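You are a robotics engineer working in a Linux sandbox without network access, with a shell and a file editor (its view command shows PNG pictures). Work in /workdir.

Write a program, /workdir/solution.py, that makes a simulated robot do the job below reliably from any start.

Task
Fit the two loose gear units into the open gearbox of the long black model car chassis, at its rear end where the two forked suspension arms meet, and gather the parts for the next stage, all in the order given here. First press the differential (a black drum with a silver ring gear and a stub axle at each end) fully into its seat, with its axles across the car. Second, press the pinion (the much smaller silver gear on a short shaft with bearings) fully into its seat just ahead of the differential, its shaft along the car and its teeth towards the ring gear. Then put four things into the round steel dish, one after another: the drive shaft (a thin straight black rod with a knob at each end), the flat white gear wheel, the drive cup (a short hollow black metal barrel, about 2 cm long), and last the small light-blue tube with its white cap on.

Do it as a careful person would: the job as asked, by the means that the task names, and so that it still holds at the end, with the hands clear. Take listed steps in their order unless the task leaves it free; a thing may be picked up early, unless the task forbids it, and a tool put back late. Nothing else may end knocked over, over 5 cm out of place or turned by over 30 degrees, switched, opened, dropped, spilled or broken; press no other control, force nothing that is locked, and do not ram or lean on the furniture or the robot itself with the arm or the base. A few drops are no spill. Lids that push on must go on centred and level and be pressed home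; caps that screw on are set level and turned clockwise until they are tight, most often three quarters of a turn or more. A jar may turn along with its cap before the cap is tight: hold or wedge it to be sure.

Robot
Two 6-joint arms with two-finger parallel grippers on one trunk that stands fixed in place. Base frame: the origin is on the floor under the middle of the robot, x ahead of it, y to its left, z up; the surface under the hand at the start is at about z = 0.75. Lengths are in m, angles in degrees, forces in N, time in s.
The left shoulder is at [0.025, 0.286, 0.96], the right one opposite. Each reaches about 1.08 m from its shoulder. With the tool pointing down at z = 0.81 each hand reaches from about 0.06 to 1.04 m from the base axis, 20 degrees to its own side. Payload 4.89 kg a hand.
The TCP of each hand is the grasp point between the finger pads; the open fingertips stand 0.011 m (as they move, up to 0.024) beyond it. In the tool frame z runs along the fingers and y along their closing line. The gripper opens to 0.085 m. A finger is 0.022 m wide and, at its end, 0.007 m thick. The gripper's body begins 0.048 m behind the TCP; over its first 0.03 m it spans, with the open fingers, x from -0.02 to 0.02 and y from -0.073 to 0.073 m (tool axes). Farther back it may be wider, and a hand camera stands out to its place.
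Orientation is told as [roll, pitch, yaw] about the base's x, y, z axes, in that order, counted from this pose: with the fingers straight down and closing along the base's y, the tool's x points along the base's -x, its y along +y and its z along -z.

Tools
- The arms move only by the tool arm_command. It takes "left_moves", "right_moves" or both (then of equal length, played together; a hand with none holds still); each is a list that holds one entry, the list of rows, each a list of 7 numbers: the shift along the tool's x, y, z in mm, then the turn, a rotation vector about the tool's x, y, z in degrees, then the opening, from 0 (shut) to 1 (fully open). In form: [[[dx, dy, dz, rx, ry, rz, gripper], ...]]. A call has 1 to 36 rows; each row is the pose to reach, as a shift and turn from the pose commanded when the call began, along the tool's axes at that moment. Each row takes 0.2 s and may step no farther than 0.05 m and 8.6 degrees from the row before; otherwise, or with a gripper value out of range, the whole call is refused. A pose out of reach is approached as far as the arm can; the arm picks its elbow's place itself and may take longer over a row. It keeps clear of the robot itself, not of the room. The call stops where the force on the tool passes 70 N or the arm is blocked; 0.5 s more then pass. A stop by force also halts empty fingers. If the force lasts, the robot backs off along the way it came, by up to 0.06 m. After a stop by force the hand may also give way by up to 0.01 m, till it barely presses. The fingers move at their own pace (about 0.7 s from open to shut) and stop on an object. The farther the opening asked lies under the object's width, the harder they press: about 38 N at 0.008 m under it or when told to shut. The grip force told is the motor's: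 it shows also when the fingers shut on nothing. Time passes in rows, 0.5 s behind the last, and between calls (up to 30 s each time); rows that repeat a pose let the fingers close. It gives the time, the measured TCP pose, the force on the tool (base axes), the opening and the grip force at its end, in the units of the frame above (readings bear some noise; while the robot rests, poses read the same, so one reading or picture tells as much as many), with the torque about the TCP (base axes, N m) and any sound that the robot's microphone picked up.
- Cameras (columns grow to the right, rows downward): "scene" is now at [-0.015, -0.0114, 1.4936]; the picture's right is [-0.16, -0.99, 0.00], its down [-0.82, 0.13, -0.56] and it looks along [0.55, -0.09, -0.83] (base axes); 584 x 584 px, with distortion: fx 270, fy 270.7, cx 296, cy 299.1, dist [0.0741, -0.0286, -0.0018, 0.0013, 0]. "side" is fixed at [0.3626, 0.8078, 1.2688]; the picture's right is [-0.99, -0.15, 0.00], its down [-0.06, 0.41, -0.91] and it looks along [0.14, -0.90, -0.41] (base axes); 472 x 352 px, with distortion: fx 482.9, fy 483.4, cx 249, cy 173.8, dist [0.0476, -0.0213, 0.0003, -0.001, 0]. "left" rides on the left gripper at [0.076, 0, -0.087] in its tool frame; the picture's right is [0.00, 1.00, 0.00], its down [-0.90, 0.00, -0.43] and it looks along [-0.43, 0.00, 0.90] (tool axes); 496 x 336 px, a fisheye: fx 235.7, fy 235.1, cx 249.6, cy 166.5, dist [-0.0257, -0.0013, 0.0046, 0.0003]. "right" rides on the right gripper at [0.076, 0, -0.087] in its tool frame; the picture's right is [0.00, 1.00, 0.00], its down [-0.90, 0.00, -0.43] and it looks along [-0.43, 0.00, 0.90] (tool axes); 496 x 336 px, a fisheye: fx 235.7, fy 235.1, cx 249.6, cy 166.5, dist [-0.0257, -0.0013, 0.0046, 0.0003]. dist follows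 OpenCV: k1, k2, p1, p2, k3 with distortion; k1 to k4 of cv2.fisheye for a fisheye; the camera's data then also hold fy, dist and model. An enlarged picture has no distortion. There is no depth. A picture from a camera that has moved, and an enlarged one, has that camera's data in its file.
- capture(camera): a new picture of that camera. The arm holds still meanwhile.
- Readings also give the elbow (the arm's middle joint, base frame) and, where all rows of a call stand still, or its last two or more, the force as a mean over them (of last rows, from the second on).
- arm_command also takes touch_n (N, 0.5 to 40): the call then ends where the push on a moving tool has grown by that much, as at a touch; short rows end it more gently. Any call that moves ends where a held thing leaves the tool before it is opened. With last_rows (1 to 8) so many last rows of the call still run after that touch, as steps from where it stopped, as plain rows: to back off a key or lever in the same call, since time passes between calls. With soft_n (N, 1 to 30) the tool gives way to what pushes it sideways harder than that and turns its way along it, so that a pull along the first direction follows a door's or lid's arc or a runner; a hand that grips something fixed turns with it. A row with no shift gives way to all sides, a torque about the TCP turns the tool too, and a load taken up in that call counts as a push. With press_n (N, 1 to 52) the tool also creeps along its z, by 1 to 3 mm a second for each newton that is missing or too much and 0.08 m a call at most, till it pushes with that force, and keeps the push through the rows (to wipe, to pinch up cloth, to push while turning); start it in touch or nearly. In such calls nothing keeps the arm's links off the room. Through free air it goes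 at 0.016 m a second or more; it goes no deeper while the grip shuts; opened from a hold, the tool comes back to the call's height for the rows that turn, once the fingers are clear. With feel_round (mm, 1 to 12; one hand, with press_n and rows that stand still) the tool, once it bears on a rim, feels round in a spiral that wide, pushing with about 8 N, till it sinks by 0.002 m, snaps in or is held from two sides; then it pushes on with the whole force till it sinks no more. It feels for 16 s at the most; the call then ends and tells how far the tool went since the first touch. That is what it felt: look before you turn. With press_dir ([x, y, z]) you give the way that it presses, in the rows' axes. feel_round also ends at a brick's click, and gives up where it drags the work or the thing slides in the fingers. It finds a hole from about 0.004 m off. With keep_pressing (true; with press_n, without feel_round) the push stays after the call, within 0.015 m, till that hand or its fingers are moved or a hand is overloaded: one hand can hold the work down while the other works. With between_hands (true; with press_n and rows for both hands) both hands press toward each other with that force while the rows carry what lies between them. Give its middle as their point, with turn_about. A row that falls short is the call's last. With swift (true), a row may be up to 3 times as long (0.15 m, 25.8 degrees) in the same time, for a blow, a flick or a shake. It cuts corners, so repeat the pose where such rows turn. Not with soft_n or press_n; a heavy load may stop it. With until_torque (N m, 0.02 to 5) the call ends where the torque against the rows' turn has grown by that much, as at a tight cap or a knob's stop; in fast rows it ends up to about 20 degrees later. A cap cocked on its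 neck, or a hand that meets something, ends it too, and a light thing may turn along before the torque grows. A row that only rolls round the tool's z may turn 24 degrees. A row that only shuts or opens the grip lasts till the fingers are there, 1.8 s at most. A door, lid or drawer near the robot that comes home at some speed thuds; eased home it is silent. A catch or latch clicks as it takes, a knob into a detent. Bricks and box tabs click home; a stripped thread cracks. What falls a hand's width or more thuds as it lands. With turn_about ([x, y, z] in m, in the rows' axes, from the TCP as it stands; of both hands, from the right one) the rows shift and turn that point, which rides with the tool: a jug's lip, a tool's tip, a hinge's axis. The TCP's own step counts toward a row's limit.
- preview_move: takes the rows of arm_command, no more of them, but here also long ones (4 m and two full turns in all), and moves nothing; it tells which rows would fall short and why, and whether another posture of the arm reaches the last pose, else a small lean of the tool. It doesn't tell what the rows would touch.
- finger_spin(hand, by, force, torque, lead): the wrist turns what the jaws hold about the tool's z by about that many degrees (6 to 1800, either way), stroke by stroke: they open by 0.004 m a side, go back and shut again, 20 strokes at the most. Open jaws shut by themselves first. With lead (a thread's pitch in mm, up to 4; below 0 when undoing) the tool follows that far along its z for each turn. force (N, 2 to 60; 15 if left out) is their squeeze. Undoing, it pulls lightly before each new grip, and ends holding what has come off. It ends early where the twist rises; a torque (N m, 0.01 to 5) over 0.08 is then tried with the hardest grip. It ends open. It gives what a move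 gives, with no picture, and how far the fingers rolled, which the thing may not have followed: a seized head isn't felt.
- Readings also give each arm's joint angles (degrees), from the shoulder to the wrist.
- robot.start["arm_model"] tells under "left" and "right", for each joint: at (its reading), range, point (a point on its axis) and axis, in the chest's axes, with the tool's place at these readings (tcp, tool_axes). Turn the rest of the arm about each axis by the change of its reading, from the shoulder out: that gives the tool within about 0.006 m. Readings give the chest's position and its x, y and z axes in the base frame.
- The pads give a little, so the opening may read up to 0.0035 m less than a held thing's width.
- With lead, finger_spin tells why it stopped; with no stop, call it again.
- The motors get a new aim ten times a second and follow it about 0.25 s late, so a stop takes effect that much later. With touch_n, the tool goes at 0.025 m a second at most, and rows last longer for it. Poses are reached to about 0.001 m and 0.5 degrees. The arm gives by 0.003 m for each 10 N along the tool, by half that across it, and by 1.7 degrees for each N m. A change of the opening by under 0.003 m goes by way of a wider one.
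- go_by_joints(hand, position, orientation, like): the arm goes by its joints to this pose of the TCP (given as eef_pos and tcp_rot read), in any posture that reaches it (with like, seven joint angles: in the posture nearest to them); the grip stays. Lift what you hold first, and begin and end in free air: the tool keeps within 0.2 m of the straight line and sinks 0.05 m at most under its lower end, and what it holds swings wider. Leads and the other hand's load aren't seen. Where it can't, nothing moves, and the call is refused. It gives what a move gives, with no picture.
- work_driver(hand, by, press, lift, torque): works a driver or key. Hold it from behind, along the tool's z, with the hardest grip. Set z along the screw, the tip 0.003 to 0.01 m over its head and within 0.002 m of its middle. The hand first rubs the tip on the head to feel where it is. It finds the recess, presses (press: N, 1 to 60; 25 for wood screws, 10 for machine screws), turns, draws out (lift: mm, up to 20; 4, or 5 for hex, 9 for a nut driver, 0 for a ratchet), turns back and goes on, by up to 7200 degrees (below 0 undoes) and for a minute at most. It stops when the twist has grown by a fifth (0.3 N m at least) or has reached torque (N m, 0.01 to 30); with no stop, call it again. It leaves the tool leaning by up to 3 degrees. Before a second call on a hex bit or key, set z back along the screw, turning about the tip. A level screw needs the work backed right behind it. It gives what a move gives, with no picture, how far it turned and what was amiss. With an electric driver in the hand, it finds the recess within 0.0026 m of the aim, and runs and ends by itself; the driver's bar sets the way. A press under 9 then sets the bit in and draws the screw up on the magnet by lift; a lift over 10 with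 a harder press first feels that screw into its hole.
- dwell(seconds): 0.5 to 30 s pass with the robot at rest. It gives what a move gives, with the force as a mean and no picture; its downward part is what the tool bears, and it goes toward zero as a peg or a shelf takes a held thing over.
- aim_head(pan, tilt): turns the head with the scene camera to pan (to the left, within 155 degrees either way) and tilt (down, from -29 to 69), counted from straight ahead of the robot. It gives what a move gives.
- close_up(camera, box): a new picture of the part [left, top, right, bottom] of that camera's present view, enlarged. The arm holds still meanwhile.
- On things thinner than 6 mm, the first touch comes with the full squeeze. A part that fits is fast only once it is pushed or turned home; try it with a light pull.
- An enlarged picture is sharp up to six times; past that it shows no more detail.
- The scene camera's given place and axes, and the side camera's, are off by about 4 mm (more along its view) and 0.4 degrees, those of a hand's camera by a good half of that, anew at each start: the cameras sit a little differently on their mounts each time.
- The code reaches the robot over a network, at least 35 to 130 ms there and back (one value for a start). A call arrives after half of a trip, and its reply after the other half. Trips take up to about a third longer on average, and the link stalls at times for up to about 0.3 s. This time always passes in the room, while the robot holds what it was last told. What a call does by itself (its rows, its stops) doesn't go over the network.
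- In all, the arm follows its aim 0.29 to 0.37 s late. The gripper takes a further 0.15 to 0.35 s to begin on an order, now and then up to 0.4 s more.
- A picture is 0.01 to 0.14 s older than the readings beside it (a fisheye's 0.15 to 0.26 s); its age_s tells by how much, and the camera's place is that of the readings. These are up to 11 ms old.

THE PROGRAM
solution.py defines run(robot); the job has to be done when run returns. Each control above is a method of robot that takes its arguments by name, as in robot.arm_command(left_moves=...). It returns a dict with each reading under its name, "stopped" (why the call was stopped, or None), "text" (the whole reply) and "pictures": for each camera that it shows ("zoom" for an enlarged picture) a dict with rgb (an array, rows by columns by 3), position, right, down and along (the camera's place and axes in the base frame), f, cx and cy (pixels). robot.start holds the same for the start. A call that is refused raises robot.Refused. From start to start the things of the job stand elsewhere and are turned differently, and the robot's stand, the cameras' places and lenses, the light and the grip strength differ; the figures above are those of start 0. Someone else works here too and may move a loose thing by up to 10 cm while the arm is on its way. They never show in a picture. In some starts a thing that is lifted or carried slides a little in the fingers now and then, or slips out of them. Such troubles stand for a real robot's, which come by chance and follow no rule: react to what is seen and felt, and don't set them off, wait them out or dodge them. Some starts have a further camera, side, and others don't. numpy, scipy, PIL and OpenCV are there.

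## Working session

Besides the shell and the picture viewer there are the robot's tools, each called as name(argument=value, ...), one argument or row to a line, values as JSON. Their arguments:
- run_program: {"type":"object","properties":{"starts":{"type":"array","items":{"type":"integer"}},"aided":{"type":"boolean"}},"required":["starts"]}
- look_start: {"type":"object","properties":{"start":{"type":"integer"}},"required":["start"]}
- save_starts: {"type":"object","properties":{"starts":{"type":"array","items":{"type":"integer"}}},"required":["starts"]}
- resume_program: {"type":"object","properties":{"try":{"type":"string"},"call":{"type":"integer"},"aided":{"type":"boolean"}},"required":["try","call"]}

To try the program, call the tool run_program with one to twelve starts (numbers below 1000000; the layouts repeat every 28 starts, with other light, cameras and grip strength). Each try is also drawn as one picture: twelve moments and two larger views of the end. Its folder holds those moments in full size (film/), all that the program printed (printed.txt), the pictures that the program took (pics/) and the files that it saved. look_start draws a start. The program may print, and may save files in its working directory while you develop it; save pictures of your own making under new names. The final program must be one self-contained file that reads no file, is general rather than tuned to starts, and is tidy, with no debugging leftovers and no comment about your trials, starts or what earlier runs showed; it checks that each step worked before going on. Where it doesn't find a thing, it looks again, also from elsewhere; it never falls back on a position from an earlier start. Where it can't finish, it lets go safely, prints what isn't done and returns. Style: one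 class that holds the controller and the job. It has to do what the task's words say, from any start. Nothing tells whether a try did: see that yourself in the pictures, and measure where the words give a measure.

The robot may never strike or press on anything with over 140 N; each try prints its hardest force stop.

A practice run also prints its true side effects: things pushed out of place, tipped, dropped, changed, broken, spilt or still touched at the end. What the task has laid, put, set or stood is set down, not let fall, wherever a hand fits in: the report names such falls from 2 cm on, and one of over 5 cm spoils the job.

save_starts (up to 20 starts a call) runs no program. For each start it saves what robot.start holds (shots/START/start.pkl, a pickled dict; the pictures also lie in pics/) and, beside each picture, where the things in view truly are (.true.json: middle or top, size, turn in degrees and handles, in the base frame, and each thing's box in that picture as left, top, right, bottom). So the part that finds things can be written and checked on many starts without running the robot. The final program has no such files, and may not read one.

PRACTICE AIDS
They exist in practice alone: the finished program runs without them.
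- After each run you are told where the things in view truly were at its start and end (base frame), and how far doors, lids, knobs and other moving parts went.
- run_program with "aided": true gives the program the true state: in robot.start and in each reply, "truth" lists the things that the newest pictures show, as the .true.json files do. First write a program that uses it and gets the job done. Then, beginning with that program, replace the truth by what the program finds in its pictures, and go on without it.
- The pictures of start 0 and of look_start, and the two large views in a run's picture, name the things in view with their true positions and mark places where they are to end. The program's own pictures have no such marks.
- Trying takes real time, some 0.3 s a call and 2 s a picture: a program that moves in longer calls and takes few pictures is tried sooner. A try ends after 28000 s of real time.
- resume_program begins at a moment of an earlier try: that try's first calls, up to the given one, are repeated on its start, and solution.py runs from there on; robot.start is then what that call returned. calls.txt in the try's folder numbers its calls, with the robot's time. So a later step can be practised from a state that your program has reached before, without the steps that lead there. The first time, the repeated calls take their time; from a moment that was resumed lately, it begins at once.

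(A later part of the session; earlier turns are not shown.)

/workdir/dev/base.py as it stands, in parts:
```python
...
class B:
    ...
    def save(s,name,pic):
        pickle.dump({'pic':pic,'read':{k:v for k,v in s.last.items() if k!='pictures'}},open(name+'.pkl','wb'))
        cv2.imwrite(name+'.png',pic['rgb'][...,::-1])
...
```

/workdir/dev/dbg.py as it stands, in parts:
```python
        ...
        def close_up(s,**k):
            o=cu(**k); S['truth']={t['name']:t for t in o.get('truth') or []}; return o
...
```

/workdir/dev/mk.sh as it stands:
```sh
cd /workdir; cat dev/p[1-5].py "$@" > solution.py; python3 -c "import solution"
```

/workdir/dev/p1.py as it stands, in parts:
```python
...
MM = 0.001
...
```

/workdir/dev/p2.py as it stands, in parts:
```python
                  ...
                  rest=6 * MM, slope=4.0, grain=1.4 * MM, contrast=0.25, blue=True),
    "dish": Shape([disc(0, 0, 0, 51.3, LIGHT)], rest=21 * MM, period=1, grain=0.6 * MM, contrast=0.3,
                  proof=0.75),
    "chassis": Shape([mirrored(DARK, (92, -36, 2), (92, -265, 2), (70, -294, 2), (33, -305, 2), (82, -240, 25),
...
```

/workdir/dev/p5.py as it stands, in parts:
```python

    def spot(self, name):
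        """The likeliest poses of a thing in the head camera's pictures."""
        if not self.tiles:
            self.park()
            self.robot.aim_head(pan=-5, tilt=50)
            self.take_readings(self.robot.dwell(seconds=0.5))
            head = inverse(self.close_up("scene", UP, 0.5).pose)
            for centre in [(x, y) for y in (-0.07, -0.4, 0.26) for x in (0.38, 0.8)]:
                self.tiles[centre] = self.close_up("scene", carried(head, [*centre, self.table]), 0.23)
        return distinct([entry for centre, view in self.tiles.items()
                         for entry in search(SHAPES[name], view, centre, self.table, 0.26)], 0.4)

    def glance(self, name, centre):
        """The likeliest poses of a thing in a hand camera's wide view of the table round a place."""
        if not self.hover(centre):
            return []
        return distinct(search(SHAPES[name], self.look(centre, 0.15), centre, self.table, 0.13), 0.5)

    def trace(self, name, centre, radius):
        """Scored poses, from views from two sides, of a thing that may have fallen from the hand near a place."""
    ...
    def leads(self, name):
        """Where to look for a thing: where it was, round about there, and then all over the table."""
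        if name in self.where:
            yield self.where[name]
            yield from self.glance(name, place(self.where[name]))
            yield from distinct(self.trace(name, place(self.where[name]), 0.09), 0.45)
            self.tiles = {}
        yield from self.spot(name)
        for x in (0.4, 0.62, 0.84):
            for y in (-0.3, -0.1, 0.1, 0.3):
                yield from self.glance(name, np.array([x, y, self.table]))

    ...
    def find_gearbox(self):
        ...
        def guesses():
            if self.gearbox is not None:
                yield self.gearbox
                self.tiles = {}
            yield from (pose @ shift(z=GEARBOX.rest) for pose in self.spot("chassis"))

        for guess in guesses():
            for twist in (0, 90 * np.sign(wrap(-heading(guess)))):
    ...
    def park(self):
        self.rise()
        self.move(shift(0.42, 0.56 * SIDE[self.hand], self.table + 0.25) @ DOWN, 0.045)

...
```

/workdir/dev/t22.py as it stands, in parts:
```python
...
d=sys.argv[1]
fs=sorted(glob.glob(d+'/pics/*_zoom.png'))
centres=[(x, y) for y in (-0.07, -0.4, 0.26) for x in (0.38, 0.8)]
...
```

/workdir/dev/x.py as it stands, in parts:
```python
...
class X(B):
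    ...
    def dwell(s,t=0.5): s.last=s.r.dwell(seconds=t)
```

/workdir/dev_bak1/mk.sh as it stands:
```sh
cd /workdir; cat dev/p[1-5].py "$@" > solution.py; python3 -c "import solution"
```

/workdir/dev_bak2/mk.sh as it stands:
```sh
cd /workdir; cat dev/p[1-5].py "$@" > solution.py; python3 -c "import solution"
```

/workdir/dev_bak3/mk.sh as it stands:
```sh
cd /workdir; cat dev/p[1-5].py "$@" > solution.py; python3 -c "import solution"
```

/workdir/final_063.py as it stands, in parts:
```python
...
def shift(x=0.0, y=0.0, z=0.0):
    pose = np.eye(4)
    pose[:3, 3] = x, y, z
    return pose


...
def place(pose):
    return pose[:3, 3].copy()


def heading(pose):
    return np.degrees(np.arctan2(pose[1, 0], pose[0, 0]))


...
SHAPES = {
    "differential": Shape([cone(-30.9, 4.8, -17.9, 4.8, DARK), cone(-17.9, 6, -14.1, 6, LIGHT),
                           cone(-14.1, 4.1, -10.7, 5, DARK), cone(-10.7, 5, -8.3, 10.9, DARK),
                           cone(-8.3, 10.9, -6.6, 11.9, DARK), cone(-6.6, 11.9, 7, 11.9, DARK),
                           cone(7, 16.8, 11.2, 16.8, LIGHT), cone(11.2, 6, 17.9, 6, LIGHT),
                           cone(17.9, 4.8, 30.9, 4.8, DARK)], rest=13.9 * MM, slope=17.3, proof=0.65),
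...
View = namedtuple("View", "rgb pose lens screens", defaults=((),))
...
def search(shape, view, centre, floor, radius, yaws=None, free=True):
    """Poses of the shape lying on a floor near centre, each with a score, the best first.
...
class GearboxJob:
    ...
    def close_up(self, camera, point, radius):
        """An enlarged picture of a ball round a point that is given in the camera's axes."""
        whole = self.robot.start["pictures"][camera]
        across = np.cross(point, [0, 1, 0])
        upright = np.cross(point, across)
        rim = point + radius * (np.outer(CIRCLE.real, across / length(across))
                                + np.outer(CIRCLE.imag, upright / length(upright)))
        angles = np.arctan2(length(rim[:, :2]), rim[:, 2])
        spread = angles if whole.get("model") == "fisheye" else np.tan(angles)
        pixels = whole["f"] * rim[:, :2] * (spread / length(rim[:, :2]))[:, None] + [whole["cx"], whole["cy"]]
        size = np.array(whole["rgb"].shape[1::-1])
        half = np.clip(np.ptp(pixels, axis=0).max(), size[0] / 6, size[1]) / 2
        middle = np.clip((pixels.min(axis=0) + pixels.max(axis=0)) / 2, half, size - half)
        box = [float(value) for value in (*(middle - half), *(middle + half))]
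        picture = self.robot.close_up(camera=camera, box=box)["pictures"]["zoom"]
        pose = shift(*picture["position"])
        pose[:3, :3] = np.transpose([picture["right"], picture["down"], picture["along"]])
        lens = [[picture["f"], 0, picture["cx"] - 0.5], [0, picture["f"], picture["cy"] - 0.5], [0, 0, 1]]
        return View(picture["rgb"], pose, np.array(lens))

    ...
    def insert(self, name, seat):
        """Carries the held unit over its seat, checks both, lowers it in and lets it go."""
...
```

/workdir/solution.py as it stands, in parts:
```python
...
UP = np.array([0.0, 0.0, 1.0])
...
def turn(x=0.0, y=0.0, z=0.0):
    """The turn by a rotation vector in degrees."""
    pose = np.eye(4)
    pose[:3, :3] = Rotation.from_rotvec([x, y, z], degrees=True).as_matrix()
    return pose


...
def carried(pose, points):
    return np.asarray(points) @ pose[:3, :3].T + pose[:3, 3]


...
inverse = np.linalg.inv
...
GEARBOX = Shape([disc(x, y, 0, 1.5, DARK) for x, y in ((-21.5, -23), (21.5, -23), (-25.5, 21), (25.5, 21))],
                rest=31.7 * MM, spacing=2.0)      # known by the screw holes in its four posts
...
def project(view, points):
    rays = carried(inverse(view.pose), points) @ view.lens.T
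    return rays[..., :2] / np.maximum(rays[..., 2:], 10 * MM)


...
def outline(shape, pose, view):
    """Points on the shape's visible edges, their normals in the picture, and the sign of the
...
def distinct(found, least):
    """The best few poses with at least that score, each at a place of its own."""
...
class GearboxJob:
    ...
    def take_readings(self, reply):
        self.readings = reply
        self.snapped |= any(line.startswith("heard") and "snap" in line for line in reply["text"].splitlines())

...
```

View /workdir/v_wide.png

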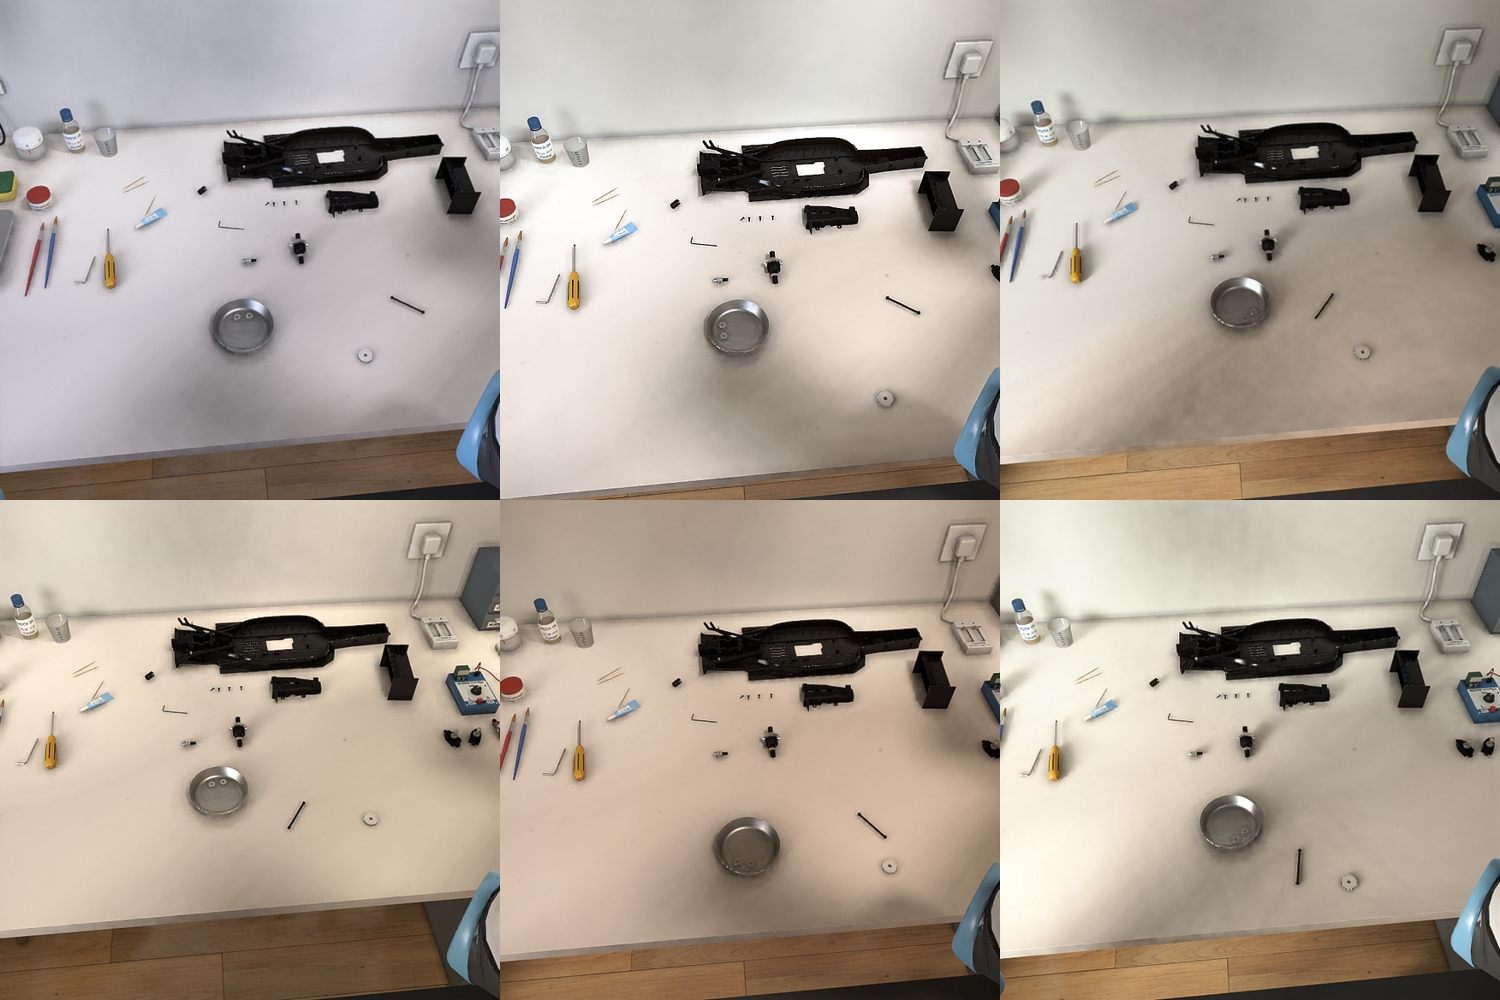

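```bash
cd /workdir && nproc && cat > dev/t23.py <<'E'
import sys, json, glob, time, numpy as np, cv2, os
sys.path.insert(0,'/workdir')
import final_063 as S
from PIL import Image
from multiprocessing import Pool
cv2.setNumThreads(1)
def load(p):
    j=json.load(open(p.replace('.png','.json')))
    pose=S.shift(*j['position']); pose[:3,:3]=np.transpose([j['right'],j['down'],j['along']])
    lens=np.array([[j['f'],0,j['cx']-.5],[0,j['f'],j['cy']-.5],[0,0,1]])
    return S.View(np.array(Image.open(p).convert('RGB')),pose,lens)
centres=[(x, y) for y in (-0.07, -0.4, 0.26) for x in (0.38, 0.8)]
def one(d):
    fs=[f for f in sorted(glob.glob(d+'/pics/*_zoom.png')) if json.load(open(f.replace('.png','.json')))['position'][2]>1.3][:7]
    if len(fs)<7: return d+' none'
    w=load(fs[0]); t=time.process_time()
    r=S.search(S.SHAPES['chassis'],w,(0.6,-0.07),0.75,0.5)
    t=time.process_time()-t
    oth=[s for p,s in r if np.linalg.norm(S.place(p)-S.place(r[0][0]))>0.03]
    out='%s wide %s %d %.2f (2nd %.2f) %.1fs'%(d[5:],np.round(S.place(r[0][0])[:2],3),S.heading(r[0][0]),r[0][1],max(oth+[0]),t)
    tiles=[load(f) for f in fs[1:]]
    for name in S.SHAPES:
        r=sorted([e for c,v in zip(centres,tiles) for e in S.search(S.SHAPES[name],v,c,0.75,0.26)],key=lambda e:-e[1])
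        oth=[s for p,s in r if np.linalg.norm(S.place(p)-S.place(r[0][0]))>0.03]
        out+=' | %s %.2f/%.2f'%(name.split()[-1][:4],r[0][1],max(oth+[0]))
        if name=='chassis': out+=' %s'%np.round(S.place(r[0][0])[:2],3)
    return out
ds=sorted(glob.glob('runs/029_*')+glob.glob('runs/033_*')+glob.glob('runs/063_*'))
with Pool(os.cpu_count()) as p:
    for o in p.imap(one,ds): print(o,flush=True)
E
timeout 570 python dev/t23.py
```

```text
2
029_start100 wide [ 0.887 -0.038] 1 0.67 (2nd 0.31) 0.5s | diff 0.96/0.44 | pini 0.84/0.59 | shaf 0.99/0.71 | gear 1.00/0.58 | cup 0.99/0.66 | tube 0.78/0.53 | dish 0.85/0.43 | chas 0.58/0.34 [ 0.886 -0.037]
029_start101 wide [0.892 0.021] 1 0.69 (2nd 0.37) 0.6s | diff 0.94/0.36 | pini 0.77/0.54 | shaf 1.00/0.80 | gear 0.97/0.69 | cup 0.99/0.69 | tube 0.79/0.77 | dish 0.84/0.39 | chas 0.67/0.32 [0.891 0.022]
029_start102 wide [ 0.836 -0.034] 0 0.67 (2nd 0.34) 0.4s | diff 0.94/0.40 | pini 0.87/0.54 | shaf 1.00/0.79 | gear 1.00/0.59 | cup 0.99/0.62 | tube 0.89/0.58 | dish 0.86/0.47 | chas 0.43/0.38 [ 0.834 -0.033]
029_start27 wide [ 0.845 -0.033] 0 0.68 (2nd 0.35) 0.6s | diff 0.92/0.48 | pini 0.88/0.53 | shaf 1.00/0.78 | gear 0.97/0.60 | cup 0.99/0.68 | tube 0.76/0.58 | dish 0.88/0.46 | chas 0.45/0.34 [ 0.845 -0.032]
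029_start36 wide [ 0.842 -0.084] 0 0.68 (2nd 0.31) 0.5s | diff 0.93/0.38 | pini 0.75/0.51 | shaf 1.00/0.86 | gear 0.98/0.69 | cup 0.99/0.68 | tube 0.87/0.60 | dish 0.93/0.47 | chas 0.56/0.38 [ 0.841 -0.085]
029_start41 wide [0.844 0.017] 0 0.67 (2nd 0.33) 0.4s | diff 0.91/0.36 | pini 0.80/0.62 | shaf 1.00/0.65 | gear 1.00/0.69 | cup 0.99/0.68 | tube 0.88/0.58 | dish 0.87/0.40 | chas 0.68/0.37 [0.843 0.018]
029_start43 wide [ 0.849 -0.038] 0 0.75 (2nd 0.38) 0.4s | diff 0.95/0.44 | pini 0.89/0.54 | shaf 1.00/0.68 | gear 0.95/0.59 | cup 1.00/0.68 | tube 0.74/0.51 | dish 0.71/0.44 | chas 0.45/0.34 [ 0.849 -0.033]
029_start44 wide [ 0.897 -0.036] 0 0.73 (2nd 0.33) 0.4s | diff 0.96/0.41 | pini 0.85/0.63 | shaf 0.98/0.70 | gear 1.00/0.65 | cup 1.00/0.68 | tube 0.71/0.52 | dish 0.71/0.53 | chas 0.56/0.36 [ 0.896 -0.034]
029_start45 wide [0.88  0.018] 1 0.69 (2nd 0.31) 0.4s | diff 0.92/0.37 | pini 0.81/0.61 | shaf 1.00/0.68 | gear 0.94/0.66 | cup 0.99/0.70 | tube 0.83/0.78 | dish 0.78/0.46 | chas 0.63/0.37 [0.881 0.018]
029_start46 wide [ 0.837 -0.028] 0 0.70 (2nd 0.33) 0.5s | diff 0.94/0.48 | pini 0.87/0.62 | shaf 1.00/0.70 | gear 1.00/0.61 | cup 1.00/0.68 | tube 0.78/0.58 | dish 0.88/0.51 | chas 0.50/0.41 [ 0.835 -0.028]
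029_start54 wide [ 0.88  -0.002] -3 0.68 (2nd 0.31) 0.4s | diff 0.77/0.39 | pini 0.84/0.60 | shaf 1.00/0.83 | gear 1.00/0.62 | cup 0.99/0.68 | tube 0.91/0.61 | dish 0.80/0.42 | chas 0.64/0.38 [ 0.879 -0.002]
029_start78 wide [0.943 0.02 ] 0 0.68 (2nd 0.35) 0.4s | diff 0.95/0.41 | pini 0.83/0.53 | shaf 1.00/0.66 | gear 1.00/0.67 | cup 1.00/0.69 | tube 0.71/0.65 | dish 0.88/0.39 | chas 0.68/0.31 [0.943 0.02 ]
033_start106 wide [0.943 0.015] 0 0.65 (2nd 0.34) 0.4s | diff 0.94/0.40 | pini 0.82/0.63 | shaf 0.99/0.66 | gear 1.00/0.74 | cup 0.99/0.63 | tube 0.75/0.64 | dish 0.89/0.44 | chas 0.68/0.31 [0.942 0.015]
033_start200 wide [0.841 0.017] 1 0.66 (2nd 0.36) 0.4s | diff 0.96/0.43 | pini 0.81/0.60 | shaf 0.98/0.73 | gear 1.00/0.62 | cup 0.99/0.67 | tube 0.78/0.60 | dish 0.89/0.44 | chas 0.65/0.35 [0.841 0.018]
033_start201 wide [ 0.886 -0.036] 0 0.69 (2nd 0.33) 0.4s | diff 0.96/0.38 | pini 0.83/0.55 | shaf 1.00/0.75 | gear 0.98/0.68 | cup 0.99/0.67 | tube 0.74/0.55 | dish 0.90/0.39 | chas 0.57/0.32 [ 0.886 -0.036]
033_start202 wide [ 0.908 -0.025] 0 0.71 (2nd 0.35) 0.4s | diff 0.94/0.39 | pini 0.78/0.55 | shaf 1.00/0.77 | gear 1.00/0.66 | cup 0.99/0.68 | tube 0.70/0.57 | dish 0.96/0.41 | chas 0.59/0.34 [ 0.909 -0.023]
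033_start203 wide [0.845 0.016] 1 0.66 (2nd 0.34) 0.4s | diff 0.92/0.47 | pini 0.79/0.51 | shaf 1.00/0.81 | gear 1.00/0.66 | cup 0.99/0.66 | tube 0.79/0.60 | dish 0.97/0.42 | chas 0.61/0.37 [0.845 0.017]
033_start205 wide [ 0.898 -0.107] 1 0.74 (2nd 0.37) 0.5s | diff 0.96/0.43 | pini 0.88/0.44 | shaf 1.00/0.54 | gear 1.00/0.50 | cup 0.99/0.69 | tube 0.83/0.49 | dish 0.93/0.52 | chas 0.55/0.39 [ 0.895 -0.106]
033_start206 wide [0.833 0.016] 0 0.67 (2nd 0.35) 0.4s | diff 0.90/0.41 | pini 0.84/0.61 | shaf 1.00/0.75 | gear 1.00/0.67 | cup 1.00/0.66 | tube 0.80/0.58 | dish 0.80/0.40 | chas 0.66/0.39 [0.833 0.017]
```

```bash
cd /workdir && python - <<'E'
p='dev/p5.py'
s=open(p).read()
old=s[s.index("    def spot(self, name):"):s.index("            for centre in [(x, y) for y in (-0.07")]
new='''    def survey(self, pan):
        """The head camera's wide view of the table, with the arms out of the way."""
        self.park()
        self.robot.aim_head(pan=pan, tilt=50)
        self.take_readings(self.robot.dwell(seconds=0.5))
        return self.close_up("scene", UP, 0.6)

    def spot(self, name):
        """The likeliest poses of a loose thing in the head camera's enlarged pictures."""
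        if not self.tiles:
            head = inverse(self.survey(-5).pose)
'''
s=s.replace(old,new)
old='''                yield self.gearbox
                self.tiles = {}
            yield from (pose @ shift(z=GEARBOX.rest) for pose in self.spot("chassis"))
'''
new='''                yield self.gearbox
            for pan in (-8, -30, 15):
                found = search(SHAPES["chassis"], self.survey(pan), carried(turn(z=pan), [0.6, 0, 0]), self.table, 0.5)
                yield from (pose @ shift(z=GEARBOX.rest) for pose in distinct(found, 0.45))
'''
assert old in s
s=s.replace(old,new)
open(p,'w').write(s)
E
sh dev/mk.sh && diff final_063.py solution.py; awk 'length>120' solution.py; cat dev/dbg.py; cat dev/sum.sh; ls runs/029_start100 runs/033_start200 | head -30
```

```text
540a541,547
>     def survey(self, pan):
>         """The head camera's wide view of the table, with the arms out of the way."""
>         self.park()
>         self.robot.aim_head(pan=pan, tilt=50)
>         self.take_readings(self.robot.dwell(seconds=0.5))
>         return self.close_up("scene", UP, 0.6)
> 
542c549
<         """The likeliest poses of a thing in the head camera's pictures."""
---
>         """The likeliest poses of a loose thing in the head camera's enlarged pictures."""
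544,547c551
<             self.park()
<             self.robot.aim_head(pan=-5, tilt=50)
<             self.take_readings(self.robot.dwell(seconds=0.5))
<             head = inverse(self.close_up("scene", UP, 0.5).pose)
---
>             head = inverse(self.survey(-5).pose)
626,627c630,632
<                 self.tiles = {}
<             yield from (pose @ shift(z=GEARBOX.rest) for pose in self.spot("chassis"))
---
>             for pan in (-8, -30, 15):
>                 found = search(SHAPES["chassis"], self.survey(pan), carried(turn(z=pan), [0.6, 0, 0]), self.table, 0.5)
>                 yield from (pose @ shift(z=GEARBOX.rest) for pose in distinct(found, 0.45))


# ---- debug layer
import pickle, sys, io, traceback
np.set_printoptions(precision=1,suppress=True,linewidth=200)
def run(robot):
    J=GearboxJob(robot); log=open('log.txt','w'); G=globals(); S={'n':0,'truth':{},'depth':0}; short=[]
    def L(*a): print(f"{J.readings['time']:6.1f}",*a,file=log,flush=True)
    def ps(T): return f"{place(T)*1000} h{heading(T):.1f} p{np.degrees(np.arcsin(T[2,0])):.1f}"
    TN={'differential':'differential','pinion':'pinion in its bearings','drive shaft':'drive shaft','white gear':'spur gear','drive cup':'drive cup','tube':'thread lock tube'}
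    cu=robot.close_up
    class Proxy:
        def __getattr__(s,k): return getattr(robot,k)
        def close_up(s,**k):
            o=cu(**k); S['truth']={t['name']:t for t in o.get('truth') or []}; return o
    J.robot=Proxy()
    lk=J.look
    def look(p,r):
        v=lk(p,r); S['n']+=1; t=S['truth'].get(TN.get(S.get('name')))
        pickle.dump({'view':tuple(v),'tool':J.tool(),'w':J.width(),'hand':J.hand,'mount':J.mount.get(J.hand),'where':dict(J.where),'gearbox':J.gearbox,'mounts':dict(J.mount),'home':dict(J.home),'name':S.get('name'),'fn':sys._getframe(1).f_code.co_name,'held':J.held,'grip':J.grip,'truth':S['truth'],'table':J.table},open(f"v{S['n']:02d}.pkl",'wb'))
        L(f"  look v{S['n']:02d}",sys._getframe(1).f_code.co_name,*(['truth',t['centre'],t['yaw'],t['tilt']] if t else []),*(['believed',ps(J.tool()@J.grip)] if J.held else [])); return v
    J.look=look
    f0,s0=G['fit'],G['search']
    def fit(shape,guess,*a,**k):
        o=f0(shape,guess,*a,**k)
        if not S['depth']: L('    fit',ps(o[0]),'d',(place(o[0])-place(guess))*1000,f'{o[1]:.2f}')
        return o
    def search(*a,**k):
        S['depth']+=1; o=s0(*a,**k); S['depth']-=1
        if o[0][1]>.45 or sys._getframe(1).f_code.co_name!='spot': L('    search',ps(o[0][0]),[round(float(x[1]),2) for x in o[:2]])
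        return o
    G['fit'],G['search']=fit,search
    tr=J.take_readings
    def take(o):
        tr(o); h=J.hand
        ex=[l[:130] for l in o['text'].split('\n') if not l.startswith(('left_','right_','chest','head ','time')) and 'joints allow' not in l]
        if ex: L('    !',place(J.tool())*1000,'F',o[h+'_wrist_force'],'w',J.width(),[('touch' if 'as much as' in e else e) for e in ex])
    J.take_readings=take
    def wrapm(k,after=False):
        f=getattr(J,k)
        def g(*a,**kw):
            if k in('seat','gather'): S['name']=a[0]
            if not after: L(k,*[x for x in a if isinstance(x,(str,int,float))],J.hand)
            try: o=f(*a,**kw)
            except Exception as e:
                if k in('seat','gather','recover'): L('EXC',e); short.append(f"{J.readings['time']:.0f}s {S.get('name')}: {str(e)[:70]}")
                raise
            if after: L('    '+k,ps(J.tool()),'w',J.width(),*(['miss',place(inverse(a[0])@J.tool())*1000] if k=='settle' else []))
            return o
        setattr(J,k,g)
    for k in('seat','gather','spot','find','pick','insert','press','recover','set_down','find_gearbox','work_home','put_back','trace','grasp'):
        if hasattr(J,k): wrapm(k)
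    for k in('settle','set_jaws'): wrapm(k,True)
    if 'hook' in G: G['hook'](J,L,S)
    J.run()
    open('short.txt','w').write('; '.join(short))
for d in runs/$1_start*; do echo "$d: $(cat $d/short.txt) | snaps $(grep -c 'snap' $d/log.txt) | $(grep 'Not done' $d/printed.txt)"; done
runs/029_start100:
calls.txt
film
film.png
log.txt
pics
printed.txt
short.txt
solution.py
v01.pkl
v02.pkl
v03.pkl
v04.pkl
v05.pkl
v06.pkl
v07.pkl
v08.pkl
v09.pkl
v10.pkl
v11.pkl
v12.pkl
v13.pkl
v14.pkl
v15.pkl
v16.pkl
v17.pkl
v18.pkl
v19.pkl
v20.pkl
v21.pkl
```

```bash
cd /workdir && cat > dev/marg.py <<'E'
import glob,re,sys,collections,numpy as np
D=collections.defaultdict(list)
for run in sys.argv[1:]:
  for f in sorted(glob.glob(f'runs/{run}_*/log.txt')):
    fn=name=thing=None
    for l in open(f):
        w=l.split()
        if len(w)<2: continue
        if w[1] in('seat','gather'): name=w[2]
        if w[1]=='find': thing=w[2]
        if w[1] in ('find_gearbox','insert'): ctx=w[1]
        if w[1]=='look': fn=w[3]
        if w[1]=='spot': fn='spot'
        if w[1]=='fit' and fn in('calibrate','sight_gearbox','pick','check_grip'):
            D[(fn,'fit',name if fn!='calibrate' else '',ctx if fn=='sight_gearbox' else '')].append((float(w[-1]),f[5:-8]))
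        if w[1]=='search' and fn in('examine','gather'):
            sc=float(re.findall(r'\[([\d.]+)[,\]][^\[]*$',l)[0])
            D[(fn,'search',thing if fn=='examine' else 'dish',name if (thing=='dish' or fn=='gather') else '')].append((sc,f[5:-8]))
for k,v in sorted(D.items(),key=str):
    v.sort(); s=[a for a,_ in v]
    print(k,len(s),'low',s[:7],'med',np.median(s))
E
python dev/marg.py 029 033
```

```text
('calibrate', 'fit', '', '') 96 low [0.92, 0.93, 0.93, 0.93, 0.93, 0.93, 0.94] med 0.97
('check_grip', 'fit', 'differential', '') 39 low [0.58, 0.59, 0.6, 0.6, 0.61, 0.61, 0.61] med 0.65
('check_grip', 'fit', 'pinion', '') 36 low [0.66, 0.66, 0.66, 0.73, 0.73, 0.73, 0.73] med 0.815
('examine', 'search', 'differential', '') 16 low [0.05, 0.32, 0.82, 0.84, 0.86, 0.86, 0.86] med 0.865
('examine', 'search', 'dish', 'drive') 26 low [0.37, 0.56, 0.79, 0.83, 0.86, 0.87, 0.88] med 0.935
('examine', 'search', 'dish', 'tube') 12 low [0.81, 0.87, 0.92, 0.94, 0.95, 0.96, 0.98] med 0.97
('examine', 'search', 'dish', 'white') 13 low [0.8, 0.85, 0.85, 0.88, 0.9, 0.92, 0.93] med 0.93
('examine', 'search', 'drive', '') 48 low [0.93, 0.93, 0.95, 0.95, 0.95, 0.95, 0.95] med 0.99
('examine', 'search', 'pinion', '') 22 low [0.01, 0.2, 0.22, 0.48, 0.49, 0.5, 0.52] med 0.95
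('examine', 'search', 'tube', '') 24 low [0.97, 0.99, 0.99, 1.0, 1.0, 1.0, 1.0] med 1.0
('examine', 'search', 'white', '') 24 low [0.97, 0.98, 0.99, 0.99, 0.99, 0.99, 1.0] med 1.0
('gather', 'search', 'dish', 'drive') 24 low [0.72, 0.74, 0.74, 0.75, 0.77, 0.81, 0.81] med 0.92
('gather', 'search', 'dish', 'tube') 12 low [0.78, 0.81, 0.87, 0.89, 0.9, 0.9, 0.91] med 0.905
('gather', 'search', 'dish', 'white') 12 low [0.86, 0.86, 0.92, 0.92, 0.94, 0.94, 0.94] med 0.94
('pick', 'fit', 'differential', '') 14 low [0.77, 0.79, 0.81, 0.82, 0.83, 0.85, 0.86] med 0.86
('pick', 'fit', 'drive', '') 24 low [0.95, 0.96, 0.98, 0.99, 0.99, 0.99, 1.0] med 1.0
('pick', 'fit', 'pinion', '') 15 low [0.83, 0.89, 0.89, 0.89, 0.9, 0.92, 0.92] med 0.93
('pick', 'fit', 'tube', '') 12 low [0.99, 0.99, 0.99, 0.99, 1.0, 1.0, 1.0] med 1.0
('pick', 'fit', 'white', '') 12 low [1.0, 1.0, 1.0, 1.0, 1.0, 1.0, 1.0] med 1.0
('sight_gearbox', 'fit', 'differential', 'find_gearbox') 15 low [1.0, 1.0, 1.0, 1.0, 1.0, 1.0, 1.0] med 1.0
('sight_gearbox', 'fit', 'differential', 'insert') 13 low [0.98, 0.98, 1.0, 1.0, 1.0, 1.0, 1.0] med 1.0
('sight_gearbox', 'fit', 'pinion', 'find_gearbox') 19 low [1.0, 1.0, 1.0, 1.0, 1.0, 1.0, 1.0] med 1.0
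('sight_gearbox', 'fit', 'pinion', 'insert') 12 low [1.0, 1.0, 1.0, 1.0, 1.0, 1.0, 1.0] med 1.0
```

```bash
cd /workdir && for f in runs/029_*/log.txt; do grep -A9 'find dish' $f | grep -B3 -A7 -E '\[0\.(37|56|79),' | cut -c1-150 | sed "s|^|${f:5:13} |"; done | head -50
```

```text
029_start27/l  673.4 find tube left
029_start27/l  673.4 spot tube left
029_start27/l  673.4     search [ 599.8 -559.9  755.9] h174.1 p4.0 [0.53, 0.52]
029_start27/l  673.4     search [ 665.6 -560.1  755.9] h5.5 p4.0 [0.56, 0.46]
029_start27/l  673.4     search [683.4 191.2 755.9] h128.1 p4.0 [0.77, 0.61]
029_start27/l  685.9   look v53 examine
029_start27/l  685.9     search [679.1 188.9 755.9] h130.2 p4.0 [1.0, 1.0]
029_start36/l  176.5     search [452.5  -9.7 770.9] h0.0 p0.0 [0.93, 0.43]
029_start36/l  176.5     search [792.7 470.6 771.1] h0.0 p0.0 [0.46, 0.26]
029_start36/l  184.8   look v17 examine
029_start36/l  184.8     search [450.7 -10.3 770.9] h0.0 p0.0 [0.79, 0.79]
029_start36/l  184.8 trace dish 0.012 right
029_start36/l  184.8 find drive shaft right
029_start36/l  184.8 spot drive shaft right
029_start36/l  184.8     search [ 420.1 -192.1  753. ] h127.8 p0.0 [1.0, 0.7]
029_start36/l --
029_start36/l  233.2 find dish right
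029_start36/l  235.9   look v22 examine
029_start36/l --
029_start36/l  283.4 spot drive cup right
029_start36/l  283.4     search [ 570.4 -156.6  756.1] h-6.6 p0.0 [0.51, 0.47]
029_start36/l  283.4     search [754.7  32.1 756.1] h137.0 p0.0 [0.99, 0.51]
029_start36/l  283.4     search [ 512.9 -661.3  756.1] h-2.3 p0.0 [0.56, 0.48]
029_start36/l  283.4     search [ 570.  -156.6  756.1] h-6.3 p0.0 [0.45, 0.44]
029_start36/l  283.4     search [547.8 207.4 756.1] h6.3 p0.0 [0.68, 0.63]
029_start36/l --
029_start36/l  336.4 find dish left
029_start36/l  339.2   look v32 examine
029_start36/l  339.2     search [451.2  -9.7 770.6] h0.0 p0.0 [0.99, 0.99]
029_start36/l  339.2 find tube left
029_start41/l  432.0 spot tube left
029_start41/l  432.0     search [456.8 -19.6 755.9] h61.8 p4.0 [0.5, 0.41]
029_start41/l  432.0     search [ 596.4 -509.1  755.9] h174.4 p4.0 [0.54, 0.54]
029_start41/l  432.0     search [ 660.6 -509.4  755.9] h4.7 p4.0 [0.56, 0.56]
029_start41/l  432.0     search [324.3 430.9 755.9] h40.1 p4.0 [0.45, 0.45]
029_start41/l  432.0     search [683.2 240.7 755.8] h128.3 p4.0 [0.89, 0.6]
029_start44/l  180.3     search [358.3 -58.2 770.9] h0.0 p0.0 [0.71, 0.68]
029_start44/l  180.3     search [ 968.1 -599.7  771. ] h0.0 p0.0 [0.53, 0.38]
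029_start44/l  189.0   look v17 examine
029_start44/l  189.0     search [379.5 -64.9 771. ] h0.0 p0.0 [0.56, 0.48]
029_start44/l  189.0 trace dish 0.012 right
029_start44/l  197.1   look v18 examine
029_start44/l  197.1     search [ 982.1 -620.1  771. ] h0.0 p0.0 [0.37, 0.28]
029_start44/l  197.1 trace dish 0.012 right
029_start44/l --
029_start44/l  249.3 find dish right
029_start44/l  252.1   look v24 examine
029_start44/l  252.1     search [374.  -62.9 771.1] h0.0 p0.0 [0.98, 0.96]
029_start44/l  252.1 find white gear right
029_start44/l  252.1 spot white gear right
```

```bash
cd /workdir && grep -A32 ' 180.3 spot dish' runs/029_start44/log.txt | cut -c1-150; python - <<'E'
import pickle,sys,numpy as np,cv2
import solution as S
from PIL import Image
ims=[]
for f in ['029_start44/v17','029_start44/v19','029_start44/v20','029_start36/v17']:
    d=pickle.load(open('runs/%s.pkl'%f,'rb')); v=S.View(*d['view'])
    c=S.place(d['tool']); 
    r=S.search(S.SHAPES['dish'],v,c,d['table'],0.025)
    print(f,d['fn'],np.round(c,3),[(np.round(S.place(p)[:2],4).tolist(),round(s,2)) for p,s in r[:4]])
    im=v.rgb.copy()
    pts,_,_=S.outline(S.SHAPES['dish'],r[0][0],v)
    for u in S.project(v,pts)[::3]: cv2.circle(im,(int(u[0]),int(u[1])),1,(255,0,0),-1)
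    ims.append(cv2.resize(im,(400,400)))
Image.fromarray(np.hstack(ims)).save('v_dish.png')
E
```

```text
 180.3 spot dish right
 180.3     search [358.3 -58.2 770.9] h0.0 p0.0 [0.71, 0.68]
 180.3     search [ 968.1 -599.7  771. ] h0.0 p0.0 [0.53, 0.38]
 189.0   look v17 examine
 189.0     search [379.5 -64.9 771. ] h0.0 p0.0 [0.56, 0.48]
 189.0 trace dish 0.012 right
 197.1   look v18 examine
 197.1     search [ 982.1 -620.1  771. ] h0.0 p0.0 [0.37, 0.28]
 197.1 trace dish 0.012 right
 204.9   look v19 examine
 204.9     search [374.8 -63.6 770.6] h0.0 p0.0 [0.95, 0.95]
 204.9 trace dish 0.012 right
 204.9 find drive shaft right
 204.9 spot drive shaft right
 204.9     search [ 471.7 -310.4  752.9] h37.8 p0.0 [0.95, 0.46]
 204.9     search [982.  -27.5 752.8] h61.3 p0.0 [0.68, 0.68]
 204.9     search [ 471.7 -310.4  752.9] h37.9 p0.0 [0.98, 0.6]
 204.9     search [ 907.5 -625.7  752.9] h0.2 p0.0 [0.65, 0.65]
 204.9     search [613.3 385.7 752.8] h0.0 p0.0 [0.7, 0.69]
 204.9     search [598.3 417.7 752.8] h-2.8 p0.0 [0.55, 0.55]
 214.9   look v20 examine
 214.9     search [ 472.1 -312.2  753. ] h38.2 p0.0 [1.0, 0.13]
 214.9 trace drive shaft 0.012 right
 214.9 pick drive shaft right
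 218.7   look v21 pick
 218.7     fit [ 471.8 -311.9  753. ] h38.2 p0.0 d [-0.3  0.3  0.1] 1.00
 218.7 grasp drive shaft 0.0 right
 222.9     settle [ 471.5 -312.2  789.1] h-141.5 p0.2 w 0.0123 miss [ 0.4 -0.  -0.3]
 227.2     settle [ 471.4 -311.9  774.6] h-142.0 p-0.1 w 0.0123 miss [0.3 0.3 0.2]
 228.9     set_jaws [ 471.4 -312.   774.5] h-142.0 p-0.1 w 0.0037
 235.7   look v22 gather believed [374.8 -73.2 784.7] h0.4 p-0.0
 235.7     search [374.1 -63.3 771. ] h0.0 p0.0 [0.98, 0.75]
 237.3     settle [374.3 -73.  801.9] h179.9 p-0.1 w 0.0037 miss [ 0.1 -0.4  0.4]
029_start44/v17 examine [ 0.358 -0.059  0.859] [([0.3795, -0.0649], np.float64(0.57)), ([0.3785, -0.0583], np.float64(0.47)), ([0.3531, -0.0668], np.float64(0.33)), ([0.357, -0.0566], np.float64(0.33))]
029_start44/v19 examine [ 0.379 -0.065  0.861] [([0.3748, -0.0636], np.float64(0.95)), ([0.3803, -0.0607], np.float64(0.6)), ([0.3805, -0.0652], np.float64(0.58)), ([0.3803, -0.0664], np.float64(0.58))]
029_start44/v20 examine [ 0.473 -0.31   0.86 ] [([0.4726, -0.311], np.float64(0.03))]
029_start36/v17 examine [ 0.452 -0.008  0.861] [([0.4507, -0.0103], np.float64(0.8)), ([0.4507, -0.0103], np.float64(0.79)), ([0.4379, 0.0016], np.float64(0.32)), ([0.4734, -0.0303], np.float64(0.31))]
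```

View /workdir/v_dish.png

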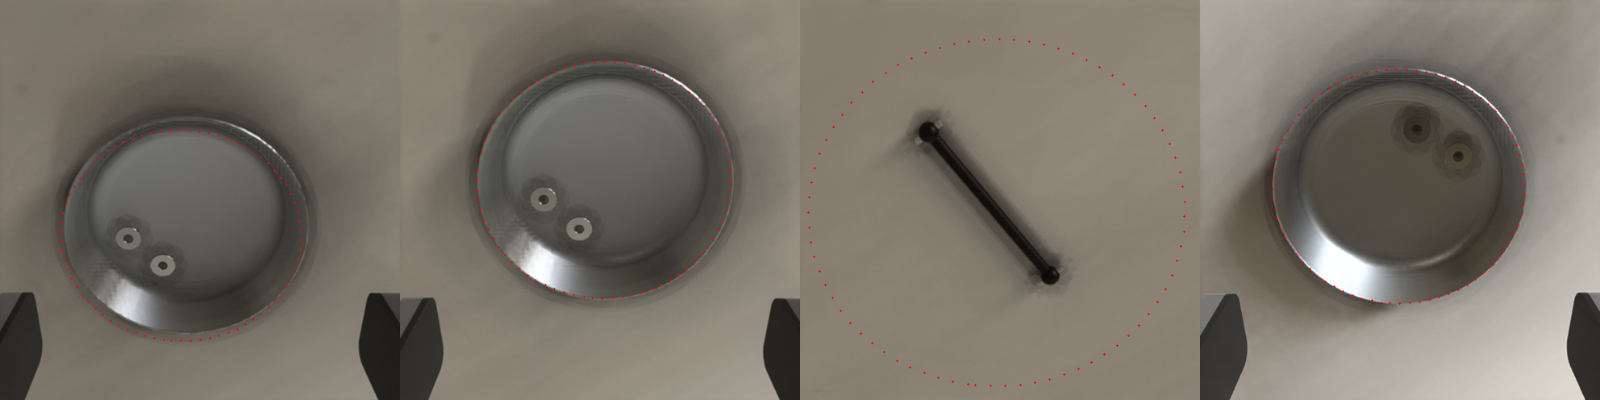

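```bash
cd /workdir && python - <<'E'
p='dev/p5.py'
s=open(p).read()
old=s[s.index("        if name in self.where:\n            yield self.where[name]"):s.index("        yield from self.spot(name)\n        for x in")]
new='''        for pose in [self.where[name]] if name in self.where else self.spot(name)[:1]:
            yield pose
            yield from self.glance(name, place(pose))
            yield from distinct(self.trace(name, place(pose), 0.09), 0.45)
        self.tiles = {}
'''
s=s.replace(old,new)
open(p,'w').write(s)
E
sh dev/mk.sh; cat > dev/t24.py <<'E'
import pickle,sys,glob,numpy as np,cv2,os
sys.path.insert(0,'/workdir')
import solution as S
from multiprocessing import Pool
cv2.setNumThreads(1)
sh=S.SHAPES['dish']
def one(f):
    d=pickle.load(open(f,'rb'))
    if d['fn'] not in('examine','gather') or d['name'] in S.SEATS: return None
    last=pickle.load(open(sorted(glob.glob(os.path.dirname(f)+'/v*.pkl'))[-1],'rb'))
    c=S.place(last['where']['dish'])
    if np.linalg.norm((S.place(d['tool'])-c)[:2])>0.035: return None
    v=S.View(*d['view']); rng=np.random.default_rng(0); out=[]
    for k in range(2):
        g=c+rng.uniform(-1,1,3)*[.012,.012,0]
        p,s=S.search(sh,v,g,d['table'],0.025,free=d['fn']=='examine')[0]
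        out.append((round(float(np.linalg.norm((S.place(p)-c)[:2])*1e3),1),round(float(s),2)))
    return f[5:],d['fn'],out
fs=sorted(glob.glob('runs/029_*/v*.pkl')+glob.glob('runs/062_*/v*.pkl'))
with Pool(2) as p: R=[r for r in p.map(one,fs) if r]
print(len(R))
for r in R:
    if any(e>2 or s<0.75 for e,s in r[2]): print(r)
E
timeout 570 python dev/t24.py
```

```text
146
('029_start100/v20.pkl', 'gather', [(0.9, 0.74), (0.9, 0.74)])
('029_start100/v26.pkl', 'examine', [(0.9, 0.57), (0.9, 0.57)])
('029_start100/v30.pkl', 'gather', [(5.9, 0.54), (0.7, 0.78)])
('029_start100/v31.pkl', 'examine', [(1.1, 0.5), (1.1, 0.51)])
('029_start101/v41.pkl', 'examine', [(6.5, 0.43), (16.8, 0.31)])
('029_start101/v46.pkl', 'examine', [(6.4, 0.35), (17.4, 0.32)])
('029_start102/v20.pkl', 'gather', [(6.2, 0.84), (4.8, 0.58)])
('029_start102/v25.pkl', 'gather', [(0.6, 0.94), (6.6, 0.69)])
('029_start102/v26.pkl', 'examine', [(1.1, 0.65), (1.1, 0.65)])
('029_start102/v31.pkl', 'examine', [(5.9, 0.42), (17.4, 0.29)])
('029_start27/v46.pkl', 'examine', [(0.6, 0.61), (0.6, 0.61)])
('029_start27/v51.pkl', 'examine', [(0.1, 0.53), (0.1, 0.53)])
('029_start36/v20.pkl', 'gather', [(0.8, 0.74), (0.8, 0.74)])
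('029_start36/v26.pkl', 'examine', [(0.5, 0.66), (0.5, 0.66)])
('029_start36/v31.pkl', 'examine', [(0.3, 0.63), (0.3, 0.63)])
('029_start41/v36.pkl', 'examine', [(0.5, 0.63), (0.5, 0.63)])
('029_start41/v41.pkl', 'examine', [(0.5, 0.61), (16.8, 0.31)])
('029_start43/v20.pkl', 'gather', [(5.4, 0.65), (0.4, 0.95)])
('029_start43/v26.pkl', 'examine', [(0.5, 0.63), (1.5, 0.6)])
('029_start43/v31.pkl', 'examine', [(0.2, 0.63), (0.2, 0.63)])
('029_start44/v17.pkl', 'examine', [(7.1, 0.58), (5.7, 0.57)])
('029_start44/v19.pkl', 'examine', [(7.0, 0.63), (0.2, 0.99)])
('029_start44/v22.pkl', 'gather', [(5.6, 0.75), (5.0, 0.73)])
('029_start44/v28.pkl', 'examine', [(0.1, 0.65), (0.1, 0.65)])
('029_start44/v33.pkl', 'examine', [(0.3, 0.6), (0.3, 0.6)])
('029_start44/v37.pkl', 'gather', [(6.6, 0.55), (0.1, 0.93)])
('029_start45/v26.pkl', 'examine', [(0.1, 0.64), (0.1, 0.63)])
('029_start45/v31.pkl', 'examine', [(0.1, 0.6), (0.1, 0.6)])
('029_start46/v26.pkl', 'examine', [(0.6, 0.64), (0.6, 0.64)])
('029_start46/v31.pkl', 'examine', [(0.4, 0.61), (0.4, 0.61)])
('029_start54/v40.pkl', 'gather', [(6.1, 0.66), (5.9, 0.82)])
('029_start54/v47.pkl', 'examine', [(6.6, 0.42), (17.2, 0.31)])
('029_start54/v52.pkl', 'examine', [(7.1, 0.38), (17.0, 0.29)])
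('029_start78/v29.pkl', 'gather', [(0.3, 0.72), (0.3, 0.72)])
('029_start78/v35.pkl', 'examine', [(0.5, 0.57), (0.5, 0.57)])
('029_start78/v40.pkl', 'examine', [(0.2, 0.6), (0.2, 0.6)])
```

```bash
cd /workdir && cat > dev/t24.py <<'E'
import pickle,sys,glob,numpy as np,cv2,os,time
sys.path.insert(0,'/workdir')
import solution as S
from multiprocessing import Pool
cv2.setNumThreads(1)
sh=S.SHAPES['dish']
V={'now':sh,'sp2':sh._replace(spacing=2.0),'sp2g4':sh._replace(spacing=2.0,grain=0.0004),'sp15g4':sh._replace(spacing=1.5,grain=0.0004)}
def one(f):
    d=pickle.load(open(f,'rb'))
    last=pickle.load(open(sorted(glob.glob(os.path.dirname(f)+'/v*.pkl'))[-1],'rb'))
    c=S.place(last['where']['dish'])
    if np.linalg.norm((S.place(d['tool'])-c)[:2])>0.035: return None
    v=S.View(*d['view']); res={}
    for n,s_ in V.items():
        rng=np.random.default_rng(hash(f[5:])%1000); out=[]
        g=c+np.array([.012,-.009,0])*rng.choice([-1,1],3)
        t=time.process_time()
        p,s=S.search(s_,v,g,d['table'],0.025,free=d['fn']=='examine')[0]
        res[n]=(round(float(np.linalg.norm((S.place(p)-c)[:2])*1e3),1),round(float(s),2),time.process_time()-t)
    return f[5:],d['fn'],res
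fs=[]
for lg in sorted(glob.glob('runs/029_*/log.txt')+glob.glob('runs/062_*/log.txt')):
    thing=None
    for l in open(lg):
        w=l.split()
        if len(w)>2 and w[1]=='find': thing=w[2]
        if len(w)>3 and w[1]=='look' and (w[3]=='gather' or w[3]=='examine' and thing=='dish'): fs.append(lg[:-7]+w[2]+'.pkl')
with Pool(2) as p: R=[r for r in p.map(one,fs) if r]
print(len(R))
for n in V:
  for fn in ('examine','gather'):
    a=np.array([r[2][n] for r in R if r[1]==fn]); print(n,fn,len(a),'wrong',(a[:,0]>2).sum(),a[a[:,0]>2][:,:2].tolist(),'low',np.sort(a[a[:,0]<=2][:,1])[:5],'t %.2f'%a[:,2].mean())
E
timeout 570 python dev/t24.py
```

```text
98
now examine 50 wrong 1 [[7.6, 0.59]] low [0.79 0.8  0.81 0.83 0.84] t 0.17
now gather 48 wrong 6 [[6.2, 0.84], [5.3, 0.69], [5.6, 0.75], [5.6, 0.46], [5.3, 0.61], [5.2, 0.61]] low [0.72 0.74 0.74 0.75 0.76] t 0.15
sp2 examine 50 wrong 0 [] low [0.8  0.8  0.82 0.83 0.85] t 0.33
sp2 gather 48 wrong 2 [[5.9, 0.77], [6.4, 0.76]] low [0.72 0.76 0.81 0.82 0.82] t 0.27
sp2g4 examine 50 wrong 0 [] low [0.83 0.85 0.86 0.86 0.87] t 0.32
sp2g4 gather 48 wrong 0 [] low [0.74 0.82 0.82 0.82 0.83] t 0.26
sp15g4 examine 50 wrong 0 [] low [0.83 0.85 0.86 0.86 0.87] t 0.36
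sp15g4 gather 48 wrong 0 [] low [0.82 0.82 0.83 0.84 0.84] t 0.32
```

```bash
cd /workdir && python - <<'E'
import glob
for p in glob.glob('dev/p[1-5].py'):
    s=open(p).read()
    old='''grain=0.6 * MM, contrast=0.3,
                  proof=0.75),'''
    if old in s:
        open(p,'w').write(s.replace(old,'''grain=0.4 * MM, contrast=0.3,
                  spacing=1.5, proof=0.75),''')); print(p)
E
sh dev/mk.sh; sed -e 's/import final_063 as S/import solution as S/' -e "s/for name in S.SHAPES:/for name in ['dish']:/" dev/t23.py > dev/t25.py; time timeout 570 python dev/t25.py | awk '{printf "%s %s %s; ", $1, $(NF-6), $NF}'
```

```text
dev/p2.py
029_start100 0.67 0.85/0.50; 029_start101 0.69 0.82/0.40; 029_start102 0.67 0.82/0.46; 029_start27 0.68 0.88/0.47; 029_start36 0.68 0.94/0.45; 029_start41 0.67 0.84/0.47; 029_start43 0.75 0.69/0.46; 029_start44 0.73 0.71/0.52; 029_start45 0.69 0.74/0.46; 029_start46 0.70 0.88/0.50; 029_start54 0.68 0.80/0.43; 029_start78 0.68 0.89/0.41; 033_start106 0.65 0.90/0.42; 033_start200 0.66 0.88/0.46; 033_start201 0.69 0.90/0.39; 033_start202 0.71 0.96/0.38; 033_start203 0.66 0.96/0.43; 033_start205 0.74 0.92/0.53; 033_start206 0.67 0.80/0.43; 033_start207 0.70 0.82/0.48; 033_start208 0.67 0.81/0.40; 033_start209 0.67 0.90/0.42; 033_start64 0.75 0.76/0.51; 033_start82 0.66 0.84/0.41; 063_start280 0.69 0.86/0.43; 063_start281 0.67 0.77/0.52; 063_start282 0.67 0.81/0.42; 063_start283 0.74 0.77/0.42; 063_start294 0.74 0.84/0.39; 063_start295 0.70 0.80/0.43; 063_start297 0.77 0.77/0.40; 063_start299 0.73 0.79/0.46; 063_start301 0.69 0.60/0.40; 063_start302 0.68 0.86/0.42; 063_start304 0.68 0.81/0.49; 063_start307 0.70 0.78/0.44; 
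real	1m3.376s
user	1m43.426s
sys	0m16.739s
```

```bash
cd /workdir && sh dev/mk.sh && cp solution.py final_064.py && sh dev/mk.sh dev/dbg.py
```

```text
(no output)
```

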